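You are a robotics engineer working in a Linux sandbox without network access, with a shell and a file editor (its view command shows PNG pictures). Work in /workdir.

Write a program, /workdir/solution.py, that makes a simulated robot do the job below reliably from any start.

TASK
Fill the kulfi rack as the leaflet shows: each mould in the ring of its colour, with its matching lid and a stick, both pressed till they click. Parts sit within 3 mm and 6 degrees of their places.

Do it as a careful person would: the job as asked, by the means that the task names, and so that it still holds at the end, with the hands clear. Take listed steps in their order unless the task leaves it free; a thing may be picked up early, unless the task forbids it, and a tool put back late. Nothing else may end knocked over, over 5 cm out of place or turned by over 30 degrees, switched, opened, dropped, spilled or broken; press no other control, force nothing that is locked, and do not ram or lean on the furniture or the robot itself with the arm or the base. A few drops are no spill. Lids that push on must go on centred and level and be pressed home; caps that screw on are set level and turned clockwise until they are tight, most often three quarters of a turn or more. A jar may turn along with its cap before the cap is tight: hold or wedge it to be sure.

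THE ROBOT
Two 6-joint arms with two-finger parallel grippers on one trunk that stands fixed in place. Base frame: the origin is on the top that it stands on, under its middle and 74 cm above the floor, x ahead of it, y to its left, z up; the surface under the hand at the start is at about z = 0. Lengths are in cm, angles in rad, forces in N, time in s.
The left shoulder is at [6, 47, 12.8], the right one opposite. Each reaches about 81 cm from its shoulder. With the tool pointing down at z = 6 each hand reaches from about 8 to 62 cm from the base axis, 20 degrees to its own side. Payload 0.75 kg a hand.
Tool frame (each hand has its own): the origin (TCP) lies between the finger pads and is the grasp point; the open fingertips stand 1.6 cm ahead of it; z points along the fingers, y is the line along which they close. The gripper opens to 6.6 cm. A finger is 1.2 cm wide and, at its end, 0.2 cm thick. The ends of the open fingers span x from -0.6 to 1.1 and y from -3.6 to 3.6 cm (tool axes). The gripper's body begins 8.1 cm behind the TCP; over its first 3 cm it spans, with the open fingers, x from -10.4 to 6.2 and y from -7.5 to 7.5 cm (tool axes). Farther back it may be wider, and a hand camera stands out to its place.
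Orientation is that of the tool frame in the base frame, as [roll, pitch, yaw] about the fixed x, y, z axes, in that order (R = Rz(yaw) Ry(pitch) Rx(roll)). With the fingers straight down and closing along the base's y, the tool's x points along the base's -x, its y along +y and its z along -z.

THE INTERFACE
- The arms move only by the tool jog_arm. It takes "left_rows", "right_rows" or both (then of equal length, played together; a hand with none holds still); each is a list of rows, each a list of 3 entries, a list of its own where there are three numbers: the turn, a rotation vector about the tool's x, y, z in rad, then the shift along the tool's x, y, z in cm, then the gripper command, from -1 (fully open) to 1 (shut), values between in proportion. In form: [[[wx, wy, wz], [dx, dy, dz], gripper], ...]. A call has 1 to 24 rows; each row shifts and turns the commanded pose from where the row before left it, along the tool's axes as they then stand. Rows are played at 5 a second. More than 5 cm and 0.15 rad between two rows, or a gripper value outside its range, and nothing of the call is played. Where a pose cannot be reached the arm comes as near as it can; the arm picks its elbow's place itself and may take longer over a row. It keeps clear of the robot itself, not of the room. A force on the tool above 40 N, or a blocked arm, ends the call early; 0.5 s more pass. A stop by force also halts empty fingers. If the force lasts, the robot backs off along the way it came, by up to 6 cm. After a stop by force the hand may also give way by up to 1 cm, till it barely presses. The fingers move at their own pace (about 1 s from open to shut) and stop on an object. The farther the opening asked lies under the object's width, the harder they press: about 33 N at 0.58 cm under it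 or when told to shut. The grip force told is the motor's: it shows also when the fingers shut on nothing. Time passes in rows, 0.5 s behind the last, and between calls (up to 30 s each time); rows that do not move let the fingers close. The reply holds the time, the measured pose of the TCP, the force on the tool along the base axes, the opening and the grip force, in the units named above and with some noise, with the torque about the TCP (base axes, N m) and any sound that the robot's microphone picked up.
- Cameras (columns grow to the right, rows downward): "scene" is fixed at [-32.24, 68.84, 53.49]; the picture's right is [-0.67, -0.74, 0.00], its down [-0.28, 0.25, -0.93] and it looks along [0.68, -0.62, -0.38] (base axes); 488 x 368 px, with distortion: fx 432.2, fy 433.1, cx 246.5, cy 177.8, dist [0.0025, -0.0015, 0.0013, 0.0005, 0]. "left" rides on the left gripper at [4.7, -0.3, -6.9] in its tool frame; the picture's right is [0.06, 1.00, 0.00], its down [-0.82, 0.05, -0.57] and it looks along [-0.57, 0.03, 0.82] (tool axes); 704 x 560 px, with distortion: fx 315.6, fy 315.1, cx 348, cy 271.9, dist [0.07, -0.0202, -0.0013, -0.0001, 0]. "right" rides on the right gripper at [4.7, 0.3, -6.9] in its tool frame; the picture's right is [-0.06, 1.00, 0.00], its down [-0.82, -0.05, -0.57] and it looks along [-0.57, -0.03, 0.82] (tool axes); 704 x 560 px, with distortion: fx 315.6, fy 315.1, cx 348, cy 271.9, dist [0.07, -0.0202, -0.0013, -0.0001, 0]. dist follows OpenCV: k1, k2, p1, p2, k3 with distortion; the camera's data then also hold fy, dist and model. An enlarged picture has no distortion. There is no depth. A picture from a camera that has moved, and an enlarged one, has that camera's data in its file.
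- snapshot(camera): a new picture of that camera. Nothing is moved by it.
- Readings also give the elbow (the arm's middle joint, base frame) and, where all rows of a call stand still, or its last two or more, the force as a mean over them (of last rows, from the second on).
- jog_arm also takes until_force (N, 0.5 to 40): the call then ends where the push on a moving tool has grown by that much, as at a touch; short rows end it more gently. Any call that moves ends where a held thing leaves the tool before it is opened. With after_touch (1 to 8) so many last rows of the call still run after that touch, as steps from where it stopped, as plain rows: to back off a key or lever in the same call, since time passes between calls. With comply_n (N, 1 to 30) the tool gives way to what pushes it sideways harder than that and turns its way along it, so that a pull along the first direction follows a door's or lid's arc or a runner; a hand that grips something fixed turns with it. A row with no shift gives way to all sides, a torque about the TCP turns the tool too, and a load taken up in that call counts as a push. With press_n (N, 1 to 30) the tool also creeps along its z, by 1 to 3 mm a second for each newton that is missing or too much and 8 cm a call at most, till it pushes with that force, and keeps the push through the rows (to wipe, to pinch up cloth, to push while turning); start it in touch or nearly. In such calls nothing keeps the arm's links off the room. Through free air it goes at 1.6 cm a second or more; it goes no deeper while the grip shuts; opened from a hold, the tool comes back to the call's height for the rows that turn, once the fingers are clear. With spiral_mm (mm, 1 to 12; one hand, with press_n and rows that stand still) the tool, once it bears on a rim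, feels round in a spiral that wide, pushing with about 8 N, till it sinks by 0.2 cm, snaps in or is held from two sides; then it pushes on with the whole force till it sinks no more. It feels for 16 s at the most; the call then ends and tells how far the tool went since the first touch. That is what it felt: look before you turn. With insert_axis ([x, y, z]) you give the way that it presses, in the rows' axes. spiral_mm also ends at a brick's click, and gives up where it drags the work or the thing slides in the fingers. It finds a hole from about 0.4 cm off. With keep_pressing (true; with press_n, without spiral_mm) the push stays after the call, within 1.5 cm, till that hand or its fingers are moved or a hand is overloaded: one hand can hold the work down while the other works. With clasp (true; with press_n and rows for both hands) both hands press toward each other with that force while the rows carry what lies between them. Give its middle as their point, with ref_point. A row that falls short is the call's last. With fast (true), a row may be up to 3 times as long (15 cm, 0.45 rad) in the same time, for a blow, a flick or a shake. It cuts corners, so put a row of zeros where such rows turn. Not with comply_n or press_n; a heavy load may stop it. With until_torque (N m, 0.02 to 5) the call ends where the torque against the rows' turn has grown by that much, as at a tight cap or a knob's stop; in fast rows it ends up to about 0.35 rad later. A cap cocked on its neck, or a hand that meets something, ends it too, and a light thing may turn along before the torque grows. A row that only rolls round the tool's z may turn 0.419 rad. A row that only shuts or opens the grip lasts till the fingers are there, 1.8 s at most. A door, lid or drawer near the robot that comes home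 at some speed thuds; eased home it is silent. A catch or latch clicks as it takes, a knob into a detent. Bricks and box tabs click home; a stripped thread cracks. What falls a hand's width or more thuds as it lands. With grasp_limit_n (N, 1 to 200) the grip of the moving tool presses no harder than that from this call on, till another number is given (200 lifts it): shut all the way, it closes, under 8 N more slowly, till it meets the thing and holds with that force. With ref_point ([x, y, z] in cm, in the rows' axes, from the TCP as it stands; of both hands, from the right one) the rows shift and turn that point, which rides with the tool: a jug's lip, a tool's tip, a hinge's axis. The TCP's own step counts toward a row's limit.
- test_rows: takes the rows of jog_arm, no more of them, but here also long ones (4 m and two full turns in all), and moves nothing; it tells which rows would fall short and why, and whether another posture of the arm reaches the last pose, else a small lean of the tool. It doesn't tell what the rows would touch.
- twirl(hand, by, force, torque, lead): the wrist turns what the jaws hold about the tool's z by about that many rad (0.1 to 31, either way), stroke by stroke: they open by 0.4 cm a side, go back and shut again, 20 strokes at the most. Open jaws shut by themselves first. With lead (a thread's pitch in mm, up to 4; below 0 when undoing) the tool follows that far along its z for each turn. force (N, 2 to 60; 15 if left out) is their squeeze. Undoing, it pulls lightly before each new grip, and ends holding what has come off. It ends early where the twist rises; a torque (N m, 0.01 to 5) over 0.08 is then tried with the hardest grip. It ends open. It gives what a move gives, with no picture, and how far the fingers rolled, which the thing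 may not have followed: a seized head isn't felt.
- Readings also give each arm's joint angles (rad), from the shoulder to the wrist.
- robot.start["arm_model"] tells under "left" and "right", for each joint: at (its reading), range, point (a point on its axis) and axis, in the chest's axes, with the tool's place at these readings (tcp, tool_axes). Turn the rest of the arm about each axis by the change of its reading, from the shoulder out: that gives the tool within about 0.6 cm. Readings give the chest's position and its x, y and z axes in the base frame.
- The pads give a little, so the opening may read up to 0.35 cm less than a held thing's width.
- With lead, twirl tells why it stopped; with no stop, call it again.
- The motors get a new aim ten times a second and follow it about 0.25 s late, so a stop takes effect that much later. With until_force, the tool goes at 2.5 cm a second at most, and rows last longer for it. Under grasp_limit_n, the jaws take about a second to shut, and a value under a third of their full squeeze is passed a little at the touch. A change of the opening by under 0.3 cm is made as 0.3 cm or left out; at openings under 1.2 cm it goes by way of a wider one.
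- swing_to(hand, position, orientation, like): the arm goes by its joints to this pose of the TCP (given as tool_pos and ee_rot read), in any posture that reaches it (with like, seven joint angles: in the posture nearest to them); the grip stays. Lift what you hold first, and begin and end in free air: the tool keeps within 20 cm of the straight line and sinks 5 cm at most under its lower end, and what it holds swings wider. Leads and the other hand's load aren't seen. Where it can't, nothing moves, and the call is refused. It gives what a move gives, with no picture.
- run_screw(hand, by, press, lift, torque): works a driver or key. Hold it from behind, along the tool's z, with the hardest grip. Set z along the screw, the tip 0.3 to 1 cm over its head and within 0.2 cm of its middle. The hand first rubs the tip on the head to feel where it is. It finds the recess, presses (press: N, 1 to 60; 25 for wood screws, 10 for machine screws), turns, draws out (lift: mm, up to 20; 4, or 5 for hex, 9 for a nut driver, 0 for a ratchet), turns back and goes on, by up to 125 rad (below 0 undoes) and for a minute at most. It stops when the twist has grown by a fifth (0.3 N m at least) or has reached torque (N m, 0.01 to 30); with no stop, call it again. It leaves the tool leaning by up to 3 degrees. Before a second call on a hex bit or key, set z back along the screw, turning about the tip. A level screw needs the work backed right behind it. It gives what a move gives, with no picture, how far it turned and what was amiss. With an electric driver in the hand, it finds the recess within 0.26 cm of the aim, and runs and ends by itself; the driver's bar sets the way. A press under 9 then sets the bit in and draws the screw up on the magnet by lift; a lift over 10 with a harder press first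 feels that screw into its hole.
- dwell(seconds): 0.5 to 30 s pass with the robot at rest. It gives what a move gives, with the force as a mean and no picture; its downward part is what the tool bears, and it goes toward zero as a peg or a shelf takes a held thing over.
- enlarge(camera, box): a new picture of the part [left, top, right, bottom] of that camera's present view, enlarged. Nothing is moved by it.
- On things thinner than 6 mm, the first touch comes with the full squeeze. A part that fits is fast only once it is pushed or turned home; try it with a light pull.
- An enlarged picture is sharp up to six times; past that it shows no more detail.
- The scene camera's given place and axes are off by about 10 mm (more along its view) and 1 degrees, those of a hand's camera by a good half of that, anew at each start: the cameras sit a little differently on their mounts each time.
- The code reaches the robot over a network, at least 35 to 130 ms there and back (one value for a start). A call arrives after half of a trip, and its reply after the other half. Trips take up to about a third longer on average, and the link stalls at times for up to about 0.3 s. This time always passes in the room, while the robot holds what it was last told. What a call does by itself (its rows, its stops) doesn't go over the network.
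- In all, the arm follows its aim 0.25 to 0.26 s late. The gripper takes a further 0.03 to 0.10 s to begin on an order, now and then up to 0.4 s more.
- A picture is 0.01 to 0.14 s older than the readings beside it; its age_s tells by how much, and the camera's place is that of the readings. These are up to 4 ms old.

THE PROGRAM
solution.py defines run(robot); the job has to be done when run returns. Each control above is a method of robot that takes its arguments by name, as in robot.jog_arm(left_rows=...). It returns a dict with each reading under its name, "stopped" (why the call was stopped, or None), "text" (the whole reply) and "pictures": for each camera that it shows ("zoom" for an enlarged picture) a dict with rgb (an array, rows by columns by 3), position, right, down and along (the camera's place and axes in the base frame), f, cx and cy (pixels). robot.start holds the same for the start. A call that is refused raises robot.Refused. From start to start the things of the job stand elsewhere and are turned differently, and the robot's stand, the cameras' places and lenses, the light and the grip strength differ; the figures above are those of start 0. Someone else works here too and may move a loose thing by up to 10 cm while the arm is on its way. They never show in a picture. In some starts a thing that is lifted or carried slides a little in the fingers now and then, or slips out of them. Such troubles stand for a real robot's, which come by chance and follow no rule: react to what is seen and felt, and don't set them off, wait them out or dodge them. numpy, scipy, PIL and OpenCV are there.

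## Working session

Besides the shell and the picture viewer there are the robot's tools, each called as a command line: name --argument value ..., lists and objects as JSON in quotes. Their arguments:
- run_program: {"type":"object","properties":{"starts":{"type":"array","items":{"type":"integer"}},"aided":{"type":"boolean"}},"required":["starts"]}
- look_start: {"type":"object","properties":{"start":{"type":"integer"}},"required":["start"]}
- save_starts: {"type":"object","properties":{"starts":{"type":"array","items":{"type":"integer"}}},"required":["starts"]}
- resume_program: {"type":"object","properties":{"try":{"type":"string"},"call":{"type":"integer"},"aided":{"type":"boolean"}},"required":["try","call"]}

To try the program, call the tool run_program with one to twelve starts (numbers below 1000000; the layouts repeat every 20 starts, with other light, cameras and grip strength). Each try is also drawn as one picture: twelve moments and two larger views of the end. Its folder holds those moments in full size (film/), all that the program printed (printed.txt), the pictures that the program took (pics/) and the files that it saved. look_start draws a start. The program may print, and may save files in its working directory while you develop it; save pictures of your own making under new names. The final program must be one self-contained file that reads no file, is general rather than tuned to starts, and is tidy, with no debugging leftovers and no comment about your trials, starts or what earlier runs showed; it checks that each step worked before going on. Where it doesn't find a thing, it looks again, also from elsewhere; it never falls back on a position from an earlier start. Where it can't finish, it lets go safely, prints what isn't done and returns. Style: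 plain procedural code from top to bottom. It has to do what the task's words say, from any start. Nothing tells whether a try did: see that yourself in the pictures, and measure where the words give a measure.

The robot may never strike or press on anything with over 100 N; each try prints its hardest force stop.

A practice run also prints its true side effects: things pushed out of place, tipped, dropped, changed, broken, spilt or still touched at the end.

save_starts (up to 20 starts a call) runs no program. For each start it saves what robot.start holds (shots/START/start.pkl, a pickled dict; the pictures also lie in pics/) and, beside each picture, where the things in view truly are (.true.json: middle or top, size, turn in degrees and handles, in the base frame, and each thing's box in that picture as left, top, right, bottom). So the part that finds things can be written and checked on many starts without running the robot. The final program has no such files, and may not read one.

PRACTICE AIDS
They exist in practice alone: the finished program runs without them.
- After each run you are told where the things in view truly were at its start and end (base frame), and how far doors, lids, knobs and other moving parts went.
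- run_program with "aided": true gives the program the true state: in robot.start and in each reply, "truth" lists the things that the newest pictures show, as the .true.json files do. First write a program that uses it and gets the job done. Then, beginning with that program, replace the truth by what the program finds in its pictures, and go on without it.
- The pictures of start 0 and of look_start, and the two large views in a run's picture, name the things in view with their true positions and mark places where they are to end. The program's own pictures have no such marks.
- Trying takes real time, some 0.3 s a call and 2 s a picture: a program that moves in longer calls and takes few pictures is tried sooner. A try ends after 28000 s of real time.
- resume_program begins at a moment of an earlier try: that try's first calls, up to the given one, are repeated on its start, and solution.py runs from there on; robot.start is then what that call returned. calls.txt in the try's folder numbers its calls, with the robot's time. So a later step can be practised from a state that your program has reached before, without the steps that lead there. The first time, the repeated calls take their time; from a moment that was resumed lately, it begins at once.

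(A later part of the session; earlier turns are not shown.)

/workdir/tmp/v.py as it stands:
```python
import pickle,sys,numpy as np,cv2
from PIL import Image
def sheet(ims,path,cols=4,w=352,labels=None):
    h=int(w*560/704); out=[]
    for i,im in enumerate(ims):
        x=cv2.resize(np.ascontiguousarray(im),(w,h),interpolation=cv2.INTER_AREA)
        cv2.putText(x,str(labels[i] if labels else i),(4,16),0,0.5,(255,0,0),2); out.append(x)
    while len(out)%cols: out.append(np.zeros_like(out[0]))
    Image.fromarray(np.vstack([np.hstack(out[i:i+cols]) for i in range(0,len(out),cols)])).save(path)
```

```bash
mkdir -p /workdir/src; cd /workdir/src; cat > a_head.py <<'E'
"""Fill the kulfi rack: moulds into their rings, then lids, then sticks.

Lengths are in cm and angles in rad. A pose is a pair (position, rotation matrix) in the base frame.
"""
import cv2
import numpy as np
from scipy.spatial.transform import Rotation

UP = np.array([0.0, 0.0, 1.0])
EYE = np.eye(3)

# Hue and its tolerance, in degrees.
HUES = {"pink": (335, 22), "yellow": (46, 10), "green": (120, 35), "orange": (20, 10), "blue": (215, 16)}

# The rack: ring centres on its top plate, and the leaflet's two groups of moulds.
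RINGS = {"pink": (-7.6, 3.3), "yellow": (0.0, 3.3), "green": (7.6, 3.3), "orange": (-3.8, -3.3), "blue": (3.8, -3.3)}
MOULD_STEPS = (("green", "yellow", "pink"), ("blue", "orange"))
RACK_TOP, RING_OUTER, RING_INNER = 5.6, 2.89, 2.09
TRAY_FLOOR, BLOCK_TOP = 0.4, 5.0

# Convex sections of the parts as (height, radius), from a mould's rim, a lid's lower edge, a stick's flange.
MOULD = ((-9.7, 1.35), (-1.1, 2.245), (0.0, 2.245))
LID = ((0.0, 2.595), (1.25, 2.595), (1.35, 2.5))
FLANGE = ((0.0, 0.85), (0.3, 0.85), (0.5, 0.6))
HANDLE = ((0.5, 0.6), (3.9, 0.6), (4.3, 0.42))
SHAFT = ((-4.5, 0.15), (-4.1, 0.3), (0.0, 0.3))

# The middle of the fingertips in the tool's axes, and half the dead band that friction leaves each joint.
FINGERTIP = np.array([0.37, 0.0, 1.63])
DEAD_BAND = np.array([3.5, 10.0, 8.0, 4.0, 5.0, 4.0]) * 1e-3
JOINTS = [0, 1, 3, 4, 5, 6]


def turn(vector):
    return Rotation.from_rotvec(vector).as_matrix()


def turn_vector(rot):
    return Rotation.from_matrix(rot).as_rotvec()


def unit(vector):
    return vector / np.linalg.norm(vector, axis=-1, keepdims=True)


def levelling(axis):
    """The least rotation that brings an axis upright."""
    cross = np.cross(axis, UP)
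    return turn(cross / max(np.linalg.norm(cross), 1e-9) * np.arctan2(np.linalg.norm(cross), axis[2]))


def lean_of(rot):
    return np.arccos(np.clip(rot[2, 2], -1, 1))


def attitude(heading, lean):
    """The tool pointing down, leaning forward along a heading, its closing line level."""
    return turn(UP * heading) @ turn([0, -lean, 0]) @ np.diag([-1.0, 1.0, -1.0])


def circle(height, radius, count=48):
    angle = np.arange(count) * 2 * np.pi / count
    return np.c_[radius * np.cos(angle), radius * np.sin(angle), np.full(count, height)]

E
cat > b_arm.py <<'E'

# ---------------------------------------------------------------- arms

def make_arm(robot, side):
    """All that is known of one arm: its chain, its last aim and the corrections found by looking."""
    start = robot.start
    model, chest = start["arm_model"][side], np.array(start["chest position"])
    arm = {"robot": robot, "side": side, "zero": np.array(model["at"])[JOINTS],
           "points": np.array(model["point"])[JOINTS] + chest, "axes": unit(np.array(model["axis"])[JOINTS]),
           "range": np.array(model["range"])[JOINTS],
           "home": (np.array(model["tcp"]) + chest, turn(turn_vector(np.array(model["tool_axes"]).T))),
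           "skew": EYE, "offset": np.zeros(3), "play": np.zeros(6), "opening": 6.6}
    take_readings(arm, start)
    arm["aim"] = arm["read"]
    pos, rot = arm["read"]
    lens_pos, lens_rot = camera_pose(start["pictures"][side])
    arm["mount_given"] = arm["mount"] = (rot.T @ (lens_pos - pos), rot.T @ lens_rot)
    return arm


def take_readings(arm, reply):
    side = arm["side"]
    arm["read"] = (np.array(reply[side + "_tool_pos"]), Rotation.from_euler("xyz", reply[side + "_ee_rot"]).as_matrix())
    arm["joints"] = inverse(arm, *arm["read"], np.array(reply[side + "_joint angles"])[JOINTS])
    arm["width"] = reply[side + "_gripper_width"]
    arm["force"] = np.array(reply[side + "_force"])


def forward(arm, joints):
    """The tool's pose and the Jacobian at these joint angles."""
    rot, shift, axes, points = EYE, np.zeros(3), [], []
    for axis, point, step in zip(arm["axes"], arm["points"], turn(arm["axes"] * (joints - arm["zero"])[:, None])):
        axes.append(rot @ axis)
        points.append(rot @ point + shift)
        shift, rot = shift + rot @ (point - step @ point), rot @ step
    pos = rot @ arm["home"][0] + shift
    return pos, rot @ arm["home"][1], np.vstack([np.cross(axes, pos - np.array(points)).T, np.transpose(axes)])


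def inverse(arm, pos, rot, joints):
    """The joint angles for a pose, found from nearby ones."""
    weight = np.array([1, 1, 1, 20, 20, 20.0])
    for _ in range(25):
        at, facing, jacobian = forward(arm, joints)
        error = np.r_[pos - at, turn_vector(rot @ facing.T)] * weight
        if np.abs(error).max() < 0.002:
            break
        jacobian = jacobian * weight[:, None]
        step = np.linalg.solve(jacobian.T @ jacobian + 0.2 * np.eye(6), jacobian.T @ error)
        joints = joints + step / max(1.0, np.abs(step).max() / 0.4)
    return joints


def tool_pose(arm):
    """Where the tool truly is, as far as the pictures have shown."""
    return arm["read"][0] + arm["offset"], arm["skew"] @ arm["read"][1]


def play_rows(arm, aims, pace=3.0, **options):
    """Lead the commanded pose in straight lines through the given poses."""
    side, rows, (pos, rot) = arm["side"], [], arm["aim"]
    command = float(np.clip(1 - arm["opening"] / 3.3, -1, 1))
    for next_pos, next_rot in aims:
        spin, shift = turn_vector(rot.T @ next_rot), next_pos - pos
        count = int(max(1, np.ceil(np.linalg.norm(shift) / pace), np.ceil(np.linalg.norm(spin) / 0.12)))
        for _ in range(count):
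            rows.append([(spin / count).tolist(), (rot.T @ shift / count).tolist(), command])
            rot = rot @ turn(spin / count)
        pos = next_pos
    lag = inverse(arm, *arm["aim"], arm["joints"]) - arm["joints"]
    for first in range(0, len(rows), 24):
        reply = arm["robot"].jog_arm(**{side + "_rows": rows[first:first + 24]}, **options)
        if reply["stopped"]:
            break
    take_readings(arm, reply)
    arm["aim"] = arm["read"] if reply["stopped"] else (pos, rot)
    lag = inverse(arm, *arm["aim"], arm["joints"]) - arm["joints"] - lag
    arm["play"] = np.clip(arm["play"] + lag, -DEAD_BAND, DEAD_BAND)
    return reply


def travel(arm, *poses, pace=3.0, **options):
    """Go through true poses in free air, without care for the last millimetres."""
    return play_rows(arm, [(pos - arm["offset"], arm["skew"].T @ rot) for pos, rot in poses], pace, **options)


def step_to(arm, pos, rot, pace=1.0, **options):
    """A short move to a true pose, with each joint led across its dead band."""
    change = inverse(arm, pos - arm["offset"], arm["skew"].T @ rot, arm["joints"]) - arm["joints"]
    lead = (DEAD_BAND * np.sign(change) - arm["play"]) * np.clip(np.abs(change) / 0.002 - 0.3, 0, 1)
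    aim = inverse(arm, *arm["aim"], arm["joints"]) + change + lead
    return play_rows(arm, [forward(arm, aim)[:2]], pace, **options)


def settle(arm, pos, rot, within=0.08, tries=5):
    """Step to a true pose till the readings agree with it."""
    for _ in range(tries):
        reply = step_to(arm, pos, rot)
        at, facing = tool_pose(arm)
        miss = (at - pos) * [1, 1, 0.5]
        if reply["stopped"] or (np.linalg.norm(miss) < within and np.linalg.norm(turn_vector(facing.T @ rot)) < 0.015):
            break
    return reply


def set_fingers(arm, opening, **options):
    arm["opening"] = opening
    return play_rows(arm, [arm["aim"]] * 2, **options)

E
cat > c_see.py <<'E'

# ---------------------------------------------------------------- pictures

def camera_pose(picture):
    axes = np.array([picture["right"], picture["down"], picture["along"]], float).T
    return np.array(picture["position"], float), turn(turn_vector(axes))


def make_view(arm, picture):
    """A hand camera's picture without distortion, with the pose that was read for it."""
    lens = np.array([[picture["f"], 0, picture["cx"]], [0, picture.get("fy", picture["f"]), picture["cy"]], [0, 0, 1]])
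    rgb = picture["rgb"].astype(np.float32) / 255
    if picture.get("dist") is not None:
        maps = cv2.initUndistortRectifyMap(lens, np.array(picture["dist"], float), None, lens, rgb.shape[1::-1], cv2.CV_32FC1)
        rgb = np.clip(cv2.remap(rgb, *maps, cv2.INTER_CUBIC), 0, 1)
    pos, rot = camera_pose(picture)
    rot = rot @ arm["mount_given"][1].T
    view = {"lens": lens, "light": rgb ** 2.2, "hsv": cv2.cvtColor(cv2.GaussianBlur(rgb, (0, 0), 0.8), cv2.COLOR_RGB2HSV),
            "read": (pos - rot @ arm["mount_given"][0], rot), "width": arm["width"], "maps": {}}
    return locate_view(arm, view)


def locate_view(arm, view):
    """Give a view the true poses of tool and camera, by the arm's present corrections."""
    pos, rot = view["read"][0] + arm["offset"], arm["skew"] @ view["read"][1]
    view["tool"], view["camera"] = (pos, rot), (pos + rot @ arm["mount"][0], rot @ arm["mount"][1])
    return view


def look(arm):
    return make_view(arm, arm["robot"].snapshot(camera=arm["side"])["pictures"][arm["side"]])


def likeness(view, colour):
    """How much each pixel looks like a colour, a white stick or a dark finger."""
    if colour not in view["maps"]:
        hue, saturation, value = view["hsv"].transpose(2, 0, 1)
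        if colour == "dark":
            like = np.clip(1.2 - 1.6 * value, 0, 1)
        elif colour == "white":
            like = np.clip(1 - 1.6 * saturation, 0, 1) * np.clip(value / 0.3 - 0.5, 0, 1)
        else:
            middle, tolerance = HUES[colour]
            off = np.abs((hue - middle + 180) % 360 - 180)
            like = np.clip((tolerance - off) / 8 + 0.5, 0, 1) * saturation * np.clip(value / 0.12 - 0.5, 0, 1)
        view["maps"][colour] = like.astype(np.float32)
    return view["maps"][colour]


def project(view, points):
    local = (points - view["camera"][0]) @ view["camera"][1]
    return local[..., :2] / np.maximum(local[..., 2:], 0.5) * view["lens"].diagonal()[:2] + view["lens"][:2, 2]


def sample(image, pixels):
    return cv2.remap(image, pixels.astype(np.float32), None, cv2.INTER_LINEAR)


def in_picture(view, pixels, margin=6):
    return ((pixels > margin) & (pixels < np.array(view["hsv"].shape[1::-1]) - margin)).all(-1)


def rim_contour(view, points, colour, outward=1):
    """A closed curve as (points, normals in the picture, colour); the normals lead out of the colour."""
    pixels = project(view, points)
    along = np.roll(pixels, -1, 0) - np.roll(pixels, 1, 0)
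    normals = unit(along[:, ::-1] * [1, -1] + 1e-9)
    return points, normals * outward * np.sign(((pixels - pixels.mean(0)) * normals).sum()), colour


def hull_contour(view, pose, section, colour, count=96):
    """The outline of a convex turned body."""
    points = np.vstack([circle(*level, 64) for level in section]) @ pose[1].T + pose[0]
    pixels = project(view, points)
    order = cv2.convexHull(pixels.astype(np.float32), returnPoints=False)[:, 0]
    order = np.r_[order, order[0]]
    length = np.r_[0, np.cumsum(np.linalg.norm(np.diff(pixels[order], axis=0), axis=1))]
    spots = np.linspace(0, length[-1], count, endpoint=False)
    return rim_contour(view, np.transpose([np.interp(spots, length, column) for column in points[order].T]), colour)


def trimmed(view, contour, other, inside):
    """The part of a contour that the picture shows inside, or outside, another one."""
    polygon = project(view, other[0]).astype(np.float32)
    depth = np.array([cv2.pointPolygonTest(polygon, (float(u), float(v)), True) for u, v in project(view, contour[0])])
    keep = depth > 0 if inside else depth < -2
    return contour[0][keep], contour[1][keep], contour[2]


def finger_contours(view, pose, colour):
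    contours = []
    for side in (-1, 1):
        mirror = np.array([1, side, 1])
        front, back = (np.array([x, view["width"] / 2, FINGERTIP[2]]) for x in (0.874, -0.13))
        for start, way, first, last, outward in ((front, back - front, 0.2, 0.8, 1), (back, [-0.338, 0.088, -1], 0.2, 2.5, 1),
                                                 (front + [0, 0.18, 0], [0.194, 0.457, -1], 0.15, 1.5, -1)):
            points = (start + np.linspace(first, last, 12)[:, None] * way) * mirror @ pose[1].T + pose[0]
            along = np.gradient(project(view, points), axis=0)
            contours.append((points, unit(along[:, ::-1] * [-1, 1]) * outward * side, colour))
    return contours


def rack_contours(view, pose, colour=None):
    return [rim_contour(view, (circle(0, radius) + [*spot, 0]) @ pose[1].T + pose[0], name, outward)
            for name, spot in RINGS.items() for radius, outward in ((RING_OUTER, 1), (RING_INNER, -1))]


def mould_contours(view, pose, colour):
    lip, filling = (rim_contour(view, circle(height, 2.09) @ pose[1].T + pose[0], colour, -1) for height in (0, -0.6))
    return [hull_contour(view, pose, MOULD, colour), trimmed(view, lip, filling, True), trimmed(view, filling, lip, True)]


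def lid_contours(view, pose, colour):
    return [hull_contour(view, pose, LID, colour)]


def stick_contours(view, pose, colour):
    flange, handle = hull_contour(view, pose, FLANGE, colour, 40), hull_contour(view, pose, HANDLE, colour, 64)
    return [trimmed(view, flange, handle, False), trimmed(view, handle, flange, False)]


def find_edges(view, colour, pixels, normals, reach):
    """How far along each normal the colour ends, to a fraction of a pixel, and where such an edge was found."""
    offsets = np.arange(-reach - 5, reach + 5.1, 0.5)
    lines = pixels[:, None] + offsets[None, :, None] * normals[:, None]
    like, light = sample(likeness(view, colour), lines), sample(view["light"], lines)
    drop = cv2.filter2D(like, -1, np.array([[1, 1, 1, 1, 0.5, 0, -0.5, -1, -1, -1, -1]]) / 4.5)
    index = (drop * (np.abs(offsets) <= reach) * (1 - 0.3 * np.abs(offsets) / reach)).argmax(1)
    rows = np.arange(len(pixels))
    found = (drop[rows, index] > 0.13) & (np.abs(offsets[index]) < reach) & in_picture(view, lines[rows, index])
    shift = np.zeros(len(pixels))
    for _ in range(2):
        index = np.clip(index + np.round(2 * shift).astype(int), 7, len(offsets) - 8)
        strip = light[rows[:, None], index[:, None] + np.arange(-7, 8)]
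        beyond = strip[:, -3:].mean(1, keepdims=True)
        contrast = strip[:, :3].mean(1, keepdims=True) - beyond
        share = ((strip[:, 2:-2] - beyond) * contrast).sum(2) / ((contrast ** 2).sum(2) + 1e-9)
        shift = (np.clip(share, -0.1, 1.1).sum(1) - 5.5) / 2
    return offsets[index] + shift, found


def fit(view, contours_of, pose, colour, spread, reaches=(12, 6, 3, 2.5)):
    """Move a pose till its contours lie on the picture's edges.

    spread tells how far the pose may be off, in x, y, z and about them. Returns the pose and the
    number of contour points that lie on an edge, as a share of all points.
    """
    state, prior = np.zeros(6), np.diag(1 / np.square(spread))
    pos, rot = pose
    for reach in reaches:
        points, normals, edges, total = [np.zeros((0, 3))], [np.zeros((0, 2))], [np.zeros((0, 2))], 0
        for curve, across, name in contours_of(view, (pos, rot), colour):
            if len(curve):
                pixels = project(view, curve)
                distance, found = find_edges(view, name, pixels, across, reach)
                total += len(curve)
                points.append(curve[found])
                normals.append(across[found])
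                edges.append((pixels + distance[:, None] * across)[found])
        points, normals, edges = (np.vstack(points) - pos) @ rot, np.vstack(normals), np.vstack(edges)
        for scale in np.geomspace(reach / 2, max(0.4, reach / 8), 5):
            levers = points @ rot.T
            miss = ((edges - project(view, pos + levers)) * normals).sum(1)
            slope = np.stack([((project(view, pos + levers + 0.01 * axis) - project(view, pos + levers)) * normals).sum(1)
                              for axis in EYE], 1) * 100
            slope = np.hstack([slope, np.cross(levers, slope)])
            weighted = slope.T / (1 + (miss / scale) ** 2) ** 2
            state += np.linalg.solve(weighted @ slope + prior, weighted @ miss - prior @ state)
            pos, rot = pose[0] + state[:3], turn(state[3:]) @ pose[1]
    return (pos, rot), np.count_nonzero(np.abs(miss) < 0.8) / max(total, 1)


def ring_scores(view, colour, centres, coloured, plain):
    """For each centre, how much more colour lies at the coloured radii round it than at the plain ones."""
    like = cv2.GaussianBlur(likeness(view, colour), (0, 0), 0.7)
    pixels = {radius: project(view, centres[:, None] + circle(0, radius, 16)) for radius in coloured + plain}
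    band = np.max([sample(like, pixels[radius]) for radius in coloured], 0)
    steps = [((band - sample(like, pixels[radius])) * in_picture(view, pixels[radius], 1)).mean(1) for radius in plain]
    return np.min(steps, 0)


def grid_round(centre, span, step):
    offsets = np.arange(-span, span + step / 2, step)
    x, y = np.meshgrid(offsets, offsets, indexing="ij")
    return centre + np.c_[x.ravel(), y.ravel(), np.zeros(x.size)]


def best_spots(scores, centres, count, apart):
    spots, scores = [], scores.copy()
    while len(spots) < count and scores.max() > 0.06:
        spots.append(centres[scores.argmax()])
        scores[np.linalg.norm(centres - spots[-1], axis=1) < apart] = 0
    return spots


def search_rack(view, near, span):
    """The rack's pose from its coloured rings, or None."""
    step, reach = 0.4, span + 9
    centres = grid_round(np.array([near[0], near[1], RACK_TOP]), reach, step)
    size = int(np.sqrt(len(centres)))
    maps = {name: ring_scores(view, name, centres, (2.5,), (3.4,)).reshape(size, size).astype(np.float32) for name in RINGS}
    maps = {name: cv2.dilate(scores, np.ones((3, 3))) + scores for name, scores in maps.items()}
    best = (0, None)
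    for heading in np.radians(np.arange(0, 360, 3)):
        rot = turn(UP * heading)
        total = sum(np.roll(maps[name], -np.round((rot @ [*spot, 0])[:2] / step).astype(int), (0, 1)) for name, spot in RINGS.items())
        if total.max() > best[0]:
            best = (total.max(), (centres[total.argmax()], rot))
    if best[1] is None:
        return None
    pose, support = fit(view, rack_contours, best[1], None, [2, 2, 1.5, 0.1, 0.1, 0.1], (12, 10, 6, 3, 2.5))
    return pose if support > 0.3 and lean_of(pose[1]) < 0.2 and abs(pose[0][2] - RACK_TOP) < 3.5 else None


PATTERNS = {"mould": (mould_contours, 0.0, (2.0, 2.2, 2.4), (1.4, 2.9)), "lid": (lid_contours, 1.3, (2.1,), (3.2,)),
            "stick": (stick_contours, 0.3, (0.6,), (1.3,))}


def search_parts(view, kind, colour, near, span, count=3):
    """Upright parts of one kind and colour round a place and at its height, as (pose, support), the best first."""
    contours_of, height, coloured, plain = PATTERNS[kind]
    centres = grid_round(near + UP * height, span, 0.3)
    found = []
    for spot in best_spots(ring_scores(view, colour, centres, coloured, plain), centres, count, 2.0):
        pose, support = fit(view, contours_of, (spot - UP * height, EYE), colour, [1, 1, 0.5, 0.01, 0.01, 1e-4])
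        if support > 0.4 and abs(pose[0][2] - near[2]) < 1.5:
            found.append((pose, support))
    return sorted(found, key=lambda item: -item[1])


def calibrate_mount(arm, views):
    """Find the camera's true place on the hand from the fingertips that it sees."""
    shifts = np.stack(np.meshgrid(*[np.arange(-1.6, 1.61, 0.16)] * 3), -1).reshape(-1, 1, 3)
    mounts = []
    for view in views:
        pos, rot = locate_view(arm, view)["tool"]
        contours = finger_contours(view, (pos, rot), "dark")
        points, normals = (np.vstack([contour[part] for contour in contours]) for part in (0, 1))
        pixels, dark = project(view, points + shifts), cv2.GaussianBlur(likeness(view, "dark"), (0, 0), 2)
        shift = shifts[(sample(dark, pixels - 4 * normals) - sample(dark, pixels + 4 * normals)).mean(1).argmax(), 0]
        (pos, rot), support = fit(view, finger_contours, (pos + shift, rot), "dark", [1, 1, 1, 0.01, 0.01, 0.01], (8, 4, 2.5))
        if support > 0.6:
            mounts.append(np.r_[rot.T @ (view["camera"][0] - pos), turn_vector(rot.T @ view["camera"][1] @ arm["mount"][1].T)])
    if mounts:
        middle = np.median(mounts, 0)
        arm["mount"] = (middle[:3], turn(middle[3:]) @ arm["mount"][1])
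    return bool(mounts)

E
cat > ../tmp/dbg.py <<'E'
import pickle,sys,glob,os,time,json
import numpy as np,cv2
from PIL import Image
np.set_printoptions(linewidth=200,suppress=True,precision=2)
def load(parts=None):
    g={}
    for f in sorted(glob.glob('/workdir/src/[a-y]_*.py')): exec(compile(open(f).read(),f,'exec'),g)
    return g
class Rb: pass
def rb(st): r=Rb(); r.start=st; return r
def img(view): return (view['light']**(1/2.2)*255).astype(np.uint8).copy()
def draw(S,im,view,contours,col=(255,0,0)):
    for P,n,c in contours:
        if not len(P): continue
        U=S['project'](view,P); d,ok=S['find_edges'](view,c,U,n,2.5)
        for u,k,dd in zip(U,ok,d): cv2.circle(im,(int(round(u[0])),int(round(u[1]))),1,(0,255,255) if k and abs(dd)<.8 else col,-1)
    return im
from v import sheet
E
cd ..; cat > tmp/t1.py <<'E'
import sys; sys.path.insert(0,'tmp')
from dbg import *
S=load(); globals().update(S)
ims=[]
for run in ('005_start1','005_start12'):
    st,log=pickle.load(open(f'runs/{run}/log.pkl','rb'))
    for h,idx in (('left',[14,15,16,2,4,6]),('right',[0,30,31,35,36])):
        arm=make_arm(rb(st),h); m0=arm['mount']
        for i in idx:
            arm['mount']=m0; arm['width']=log[i]['r'][h+'_gripper_width']; v=make_view(arm,log[i]['pic']); t=time.time()
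            ok=calibrate_mount(arm,[v]); t1=time.time()
            r=search_rack(locate_view(arm,v),[33,5],16)
            print(h,i,ok,arm['mount'][0],np.degrees(turn_vector(arm['mount'][1]@m0[1].T)),round(t1-t,2),None if r is None else (r[0],np.degrees(turn_vector(r[1]))),round(time.time()-t1,2))
E
python3 tmp/t1.py
```

```text
left 14 True [ 3.73 -0.06 -6.44] [ 0.06 -0.01 -0.17] 0.06 (array([38.27,  6.63,  5.61]), array([ -0.6 ,  -0.12, -12.85])) 0.14
left 15 True [ 3.75 -0.1  -6.44] [-0.12 -0.15 -0.26] 0.03 (array([38.27,  6.82,  5.64]), array([ -0.45,  -0.31, -12.73])) 0.14
left 16 True [ 3.73 -0.07 -6.45] [-0.    0.02 -0.17] 0.03 (array([38.14,  6.73,  5.61]), array([ -0.24,  -0.17, -12.82])) 0.14
left 2 True [ 3.74 -0.08 -6.42] [-0.09 -0.12 -0.21] 0.03 (array([37.98,  7.78,  5.55]), array([ -0.57,  -0.24, -12.84])) 0.15
left 4 True [ 3.73 -0.09 -6.45] [-0.07  0.01 -0.24] 0.03 (array([37.94,  7.78,  5.53]), array([ -0.59,  -0.07, -12.76])) 0.14
left 6 True [ 3.73 -0.07 -6.47] [-0.04  0.07 -0.11] 0.03 (array([37.94,  7.74,  5.51]), array([ -0.58,  -0.11, -12.85])) 0.15
right 0 True [ 3.87  0.37 -6.12] [ 0.45  0.02 -0.31] 0.03 None 0.15
right 30 True [ 3.86  0.36 -6.12] [ 0.42  0.1  -0.34] 0.03 None 0.15
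right 31 True [ 3.85  0.36 -6.13] [ 0.38  0.21 -0.34] 0.03 None 0.14
right 35 True [ 3.87  0.36 -6.13] [ 0.37  0.08 -0.36] 0.03 (array([37.91,  6.75,  5.86]), array([  0.97,   2.74, -18.54])) 0.15
right 36 True [ 3.86  0.37 -6.13] [ 0.43  0.15 -0.31] 0.03 (array([38.06,  6.49,  5.6 ]), array([  0.85,   2.93, -18.96])) 0.15
left 14 True [ 4.13 -0.27 -6.22] [ 0.24  0.05 -0.37] 0.06 (array([38.16, 12.31,  5.73]), array([  4.21,   0.07, -43.39])) 0.16
left 15 True [ 4.13 -0.26 -6.23] [ 0.29  0.   -0.34] 0.03 (array([38.14, 11.82,  5.78]), array([  4.09,  -0.  , -44.33])) 0.15
left 16 True [ 4.13 -0.25 -6.24] [ 0.33  0.04 -0.35] 0.03 (array([38.18, 11.89,  5.82]), array([  4.17,  -0.19, -43.85])) 0.14
left 2 True [ 4.13 -0.25 -6.23] [ 0.34  0.03 -0.29] 0.03 (array([38.77, 11.47,  6.41]), array([  4.  ,  -1.13, -44.37])) 0.15
left 4 True [ 4.14 -0.26 -6.24] [ 0.31  0.06 -0.36] 0.03 (array([38.77, 11.5 ,  6.38]), array([  4.11,  -1.19, -44.24])) 0.15
left 6 True [ 4.14 -0.25 -6.26] [ 0.33  0.07 -0.41] 0.03 (array([38.76, 11.51,  6.39]), array([  4.05,  -1.19, -44.24])) 0.15
right 0 True [ 4.53  0.44 -7.79] [ 0.18 -0.04  0.07] 0.03 None 0.15
right 30 True [ 4.53  0.43 -7.82] [0.17 0.   0.03] 0.04 None 0.15
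right 31 True [ 4.54  0.44 -7.81] [ 0.22 -0.03  0.04] 0.04 None 0.15
right 35 True [ 4.53  0.43 -7.81] [ 0.18  0.06 -0.06] 0.03 (array([37.19, 11.77,  6.57]), array([  2.11,   2.07, -43.7 ])) 0.16
right 36 True [ 4.55  0.43 -7.82] [ 0.17 -0.09  0.05] 0.03 (array([37.12, 11.6 ,  6.48]), array([  2.29,   2.41, -43.93])) 0.16
```

```bash
cd /workdir; ls -la . src tmp runs; cat src/a_head.py src/b_arm.py
```

```text
.:
total 36
drwxr-xr-x  8 agent agent 4096 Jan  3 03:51 .
drwxr-xr-x 22 root  root  4096 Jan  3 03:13 ..
drwxr-xr-x  2 agent agent 4096 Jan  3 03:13 pics
drwxr-xr-x  8 agent agent 4096 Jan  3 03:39 runs
drwxr-xr-x 22 agent agent 4096 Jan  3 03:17 shots
-rw-r--r--  1 agent agent 2723 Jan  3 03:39 solution.py
drwxr-xr-x  2 agent agent 4096 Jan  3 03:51 src
drwxr-xr-x  3 agent agent 4096 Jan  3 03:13 start0
drwxr-xr-x  2 agent agent 4096 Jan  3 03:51 tmp

runs:
total 32
drwxr-xr-x 8 agent agent 4096 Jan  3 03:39 .
drwxr-xr-x 8 agent agent 4096 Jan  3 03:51 ..
drwxr-xr-x 4 agent agent 4096 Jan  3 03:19 003_start1
drwxr-xr-x 4 agent agent 4096 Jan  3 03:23 004_start1
drwxr-xr-x 4 agent agent 4096 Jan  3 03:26 005_start1
drwxr-xr-x 4 agent agent 4096 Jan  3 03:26 005_start12
drwxr-xr-x 4 agent agent 4096 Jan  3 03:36 006_start1
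drwxr-xr-x 4 agent agent 4096 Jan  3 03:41 007_start8

src:
total 36
drwxr-xr-x 2 agent agent  4096 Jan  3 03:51 .
drwxr-xr-x 8 agent agent  4096 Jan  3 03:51 ..
-rw-r--r-- 1 agent agent  2285 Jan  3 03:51 a_head.py
-rw-r--r-- 1 agent agent  5058 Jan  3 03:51 b_arm.py
-rw-r--r-- 1 agent agent 12910 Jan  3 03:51 c_see.py

tmp:
total 13272
drwxr-xr-x 2 agent agent    4096 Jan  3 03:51 .
drwxr-xr-x 8 agent agent    4096 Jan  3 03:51 ..
-rw-r--r-- 1 agent agent 1985072 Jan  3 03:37 a.png
-rw-r--r-- 1 agent agent 1916228 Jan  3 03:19 b.png
-rw-r--r-- 1 agent agent 1323508 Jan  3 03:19 c.png
-rw-r--r-- 1 agent agent     755 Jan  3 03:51 dbg.py
-rw-r--r-- 1 agent agent    3101 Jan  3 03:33 fing.py
-rw-r--r-- 1 agent agent    1119 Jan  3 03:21 geo.py
-rw-r--r-- 1 agent agent 3175421 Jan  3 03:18 hands.png
-rw-r--r-- 1 agent agent    1889 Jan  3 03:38 kin.py
-rw-r--r-- 1 agent agent    2850 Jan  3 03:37 prof.py
-rw-r--r-- 1 agent agent    2817 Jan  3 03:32 rack.py
-rw-r--r-- 1 agent agent 2597324 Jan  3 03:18 scenes0.png
-rw-r--r-- 1 agent agent 2531593 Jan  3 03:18 scenes1.png
-rw-r--r-- 1 agent agent     754 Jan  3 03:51 t1.py
-rw-r--r-- 1 agent agent     501 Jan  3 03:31 v.py
-rw-r--r-- 1 agent agent    2122 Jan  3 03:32 vis.py
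"""Fill the kulfi rack: moulds into their rings, then lids, then sticks.

Lengths are in cm and angles in rad. A pose is a pair (position, rotation matrix) in the base frame.
"""
import cv2
import numpy as np
from scipy.spatial.transform import Rotation

UP = np.array([0.0, 0.0, 1.0])
EYE = np.eye(3)

# Hue and its tolerance, in degrees.
HUES = {"pink": (335, 22), "yellow": (46, 10), "green": (120, 35), "orange": (20, 10), "blue": (215, 16)}

# The rack: ring centres on its top plate, and the leaflet's two groups of moulds.
RINGS = {"pink": (-7.6, 3.3), "yellow": (0.0, 3.3), "green": (7.6, 3.3), "orange": (-3.8, -3.3), "blue": (3.8, -3.3)}
MOULD_STEPS = (("green", "yellow", "pink"), ("blue", "orange"))
RACK_TOP, RING_OUTER, RING_INNER = 5.6, 2.89, 2.09
TRAY_FLOOR, BLOCK_TOP = 0.4, 5.0

# Convex sections of the parts as (height, radius), from a mould's rim, a lid's lower edge, a stick's flange.
MOULD = ((-9.7, 1.35), (-1.1, 2.245), (0.0, 2.245))
LID = ((0.0, 2.595), (1.25, 2.595), (1.35, 2.5))
FLANGE = ((0.0, 0.85), (0.3, 0.85), (0.5, 0.6))
HANDLE = ((0.5, 0.6), (3.9, 0.6), (4.3, 0.42))
SHAFT = ((-4.5, 0.15), (-4.1, 0.3), (0.0, 0.3))

# The middle of the fingertips in the tool's axes, and half the dead band that friction leaves each joint.
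FINGERTIP = np.array([0.37, 0.0, 1.63])
DEAD_BAND = np.array([3.5, 10.0, 8.0, 4.0, 5.0, 4.0]) * 1e-3
JOINTS = [0, 1, 3, 4, 5, 6]


def turn(vector):
    return Rotation.from_rotvec(vector).as_matrix()


def turn_vector(rot):
    return Rotation.from_matrix(rot).as_rotvec()


def unit(vector):
    return vector / np.linalg.norm(vector, axis=-1, keepdims=True)


def levelling(axis):
    """The least rotation that brings an axis upright."""
    cross = np.cross(axis, UP)
    return turn(cross / max(np.linalg.norm(cross), 1e-9) * np.arctan2(np.linalg.norm(cross), axis[2]))


def lean_of(rot):
    return np.arccos(np.clip(rot[2, 2], -1, 1))


def attitude(heading, lean):
    """The tool pointing down, leaning forward along a heading, its closing line level."""
    return turn(UP * heading) @ turn([0, -lean, 0]) @ np.diag([-1.0, 1.0, -1.0])


def circle(height, radius, count=48):
    angle = np.arange(count) * 2 * np.pi / count
    return np.c_[radius * np.cos(angle), radius * np.sin(angle), np.full(count, height)]


# ---------------------------------------------------------------- arms

def make_arm(robot, side):
    """All that is known of one arm: its chain, its last aim and the corrections found by looking."""
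    start = robot.start
    model, chest = start["arm_model"][side], np.array(start["chest position"])
    arm = {"robot": robot, "side": side, "zero": np.array(model["at"])[JOINTS],
           "points": np.array(model["point"])[JOINTS] + chest, "axes": unit(np.array(model["axis"])[JOINTS]),
           "range": np.array(model["range"])[JOINTS],
           "home": (np.array(model["tcp"]) + chest, turn(turn_vector(np.array(model["tool_axes"]).T))),
           "skew": EYE, "offset": np.zeros(3), "play": np.zeros(6), "opening": 6.6}
    take_readings(arm, start)
    arm["aim"] = arm["read"]
    pos, rot = arm["read"]
    lens_pos, lens_rot = camera_pose(start["pictures"][side])
    arm["mount_given"] = arm["mount"] = (rot.T @ (lens_pos - pos), rot.T @ lens_rot)
    return arm


def take_readings(arm, reply):
    side = arm["side"]
    arm["read"] = (np.array(reply[side + "_tool_pos"]), Rotation.from_euler("xyz", reply[side + "_ee_rot"]).as_matrix())
    arm["joints"] = inverse(arm, *arm["read"], np.array(reply[side + "_joint angles"])[JOINTS])
    arm["width"] = reply[side + "_gripper_width"]
    arm["force"] = np.array(reply[side + "_force"])


def forward(arm, joints):
    """The tool's pose and the Jacobian at these joint angles."""
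    rot, shift, axes, points = EYE, np.zeros(3), [], []
    for axis, point, step in zip(arm["axes"], arm["points"], turn(arm["axes"] * (joints - arm["zero"])[:, None])):
        axes.append(rot @ axis)
        points.append(rot @ point + shift)
        shift, rot = shift + rot @ (point - step @ point), rot @ step
    pos = rot @ arm["home"][0] + shift
    return pos, rot @ arm["home"][1], np.vstack([np.cross(axes, pos - np.array(points)).T, np.transpose(axes)])


def inverse(arm, pos, rot, joints):
    """The joint angles for a pose, found from nearby ones."""
    weight = np.array([1, 1, 1, 20, 20, 20.0])
    for _ in range(25):
        at, facing, jacobian = forward(arm, joints)
        error = np.r_[pos - at, turn_vector(rot @ facing.T)] * weight
        if np.abs(error).max() < 0.002:
            break
        jacobian = jacobian * weight[:, None]
        step = np.linalg.solve(jacobian.T @ jacobian + 0.2 * np.eye(6), jacobian.T @ error)
        joints = joints + step / max(1.0, np.abs(step).max() / 0.4)
    return joints


def tool_pose(arm):
    """Where the tool truly is, as far as the pictures have shown."""
    return arm["read"][0] + arm["offset"], arm["skew"] @ arm["read"][1]


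def play_rows(arm, aims, pace=3.0, **options):
    """Lead the commanded pose in straight lines through the given poses."""
    side, rows, (pos, rot) = arm["side"], [], arm["aim"]
    command = float(np.clip(1 - arm["opening"] / 3.3, -1, 1))
    for next_pos, next_rot in aims:
        spin, shift = turn_vector(rot.T @ next_rot), next_pos - pos
        count = int(max(1, np.ceil(np.linalg.norm(shift) / pace), np.ceil(np.linalg.norm(spin) / 0.12)))
        for _ in range(count):
            rows.append([(spin / count).tolist(), (rot.T @ shift / count).tolist(), command])
            rot = rot @ turn(spin / count)
        pos = next_pos
    lag = inverse(arm, *arm["aim"], arm["joints"]) - arm["joints"]
    for first in range(0, len(rows), 24):
        reply = arm["robot"].jog_arm(**{side + "_rows": rows[first:first + 24]}, **options)
        if reply["stopped"]:
            break
    take_readings(arm, reply)
    arm["aim"] = arm["read"] if reply["stopped"] else (pos, rot)
    lag = inverse(arm, *arm["aim"], arm["joints"]) - arm["joints"] - lag
    arm["play"] = np.clip(arm["play"] + lag, -DEAD_BAND, DEAD_BAND)
    return reply


def travel(arm, *poses, pace=3.0, **options):
    """Go through true poses in free air, without care for the last millimetres."""
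    return play_rows(arm, [(pos - arm["offset"], arm["skew"].T @ rot) for pos, rot in poses], pace, **options)


def step_to(arm, pos, rot, pace=1.0, **options):
    """A short move to a true pose, with each joint led across its dead band."""
    change = inverse(arm, pos - arm["offset"], arm["skew"].T @ rot, arm["joints"]) - arm["joints"]
    lead = (DEAD_BAND * np.sign(change) - arm["play"]) * np.clip(np.abs(change) / 0.002 - 0.3, 0, 1)
    aim = inverse(arm, *arm["aim"], arm["joints"]) + change + lead
    return play_rows(arm, [forward(arm, aim)[:2]], pace, **options)


def settle(arm, pos, rot, within=0.08, tries=5):
    """Step to a true pose till the readings agree with it."""
    for _ in range(tries):
        reply = step_to(arm, pos, rot)
        at, facing = tool_pose(arm)
        miss = (at - pos) * [1, 1, 0.5]
        if reply["stopped"] or (np.linalg.norm(miss) < within and np.linalg.norm(turn_vector(facing.T @ rot)) < 0.015):
            break
    return reply


def set_fingers(arm, opening, **options):
    arm["opening"] = opening
    return play_rows(arm, [arm["aim"]] * 2, **options)
```

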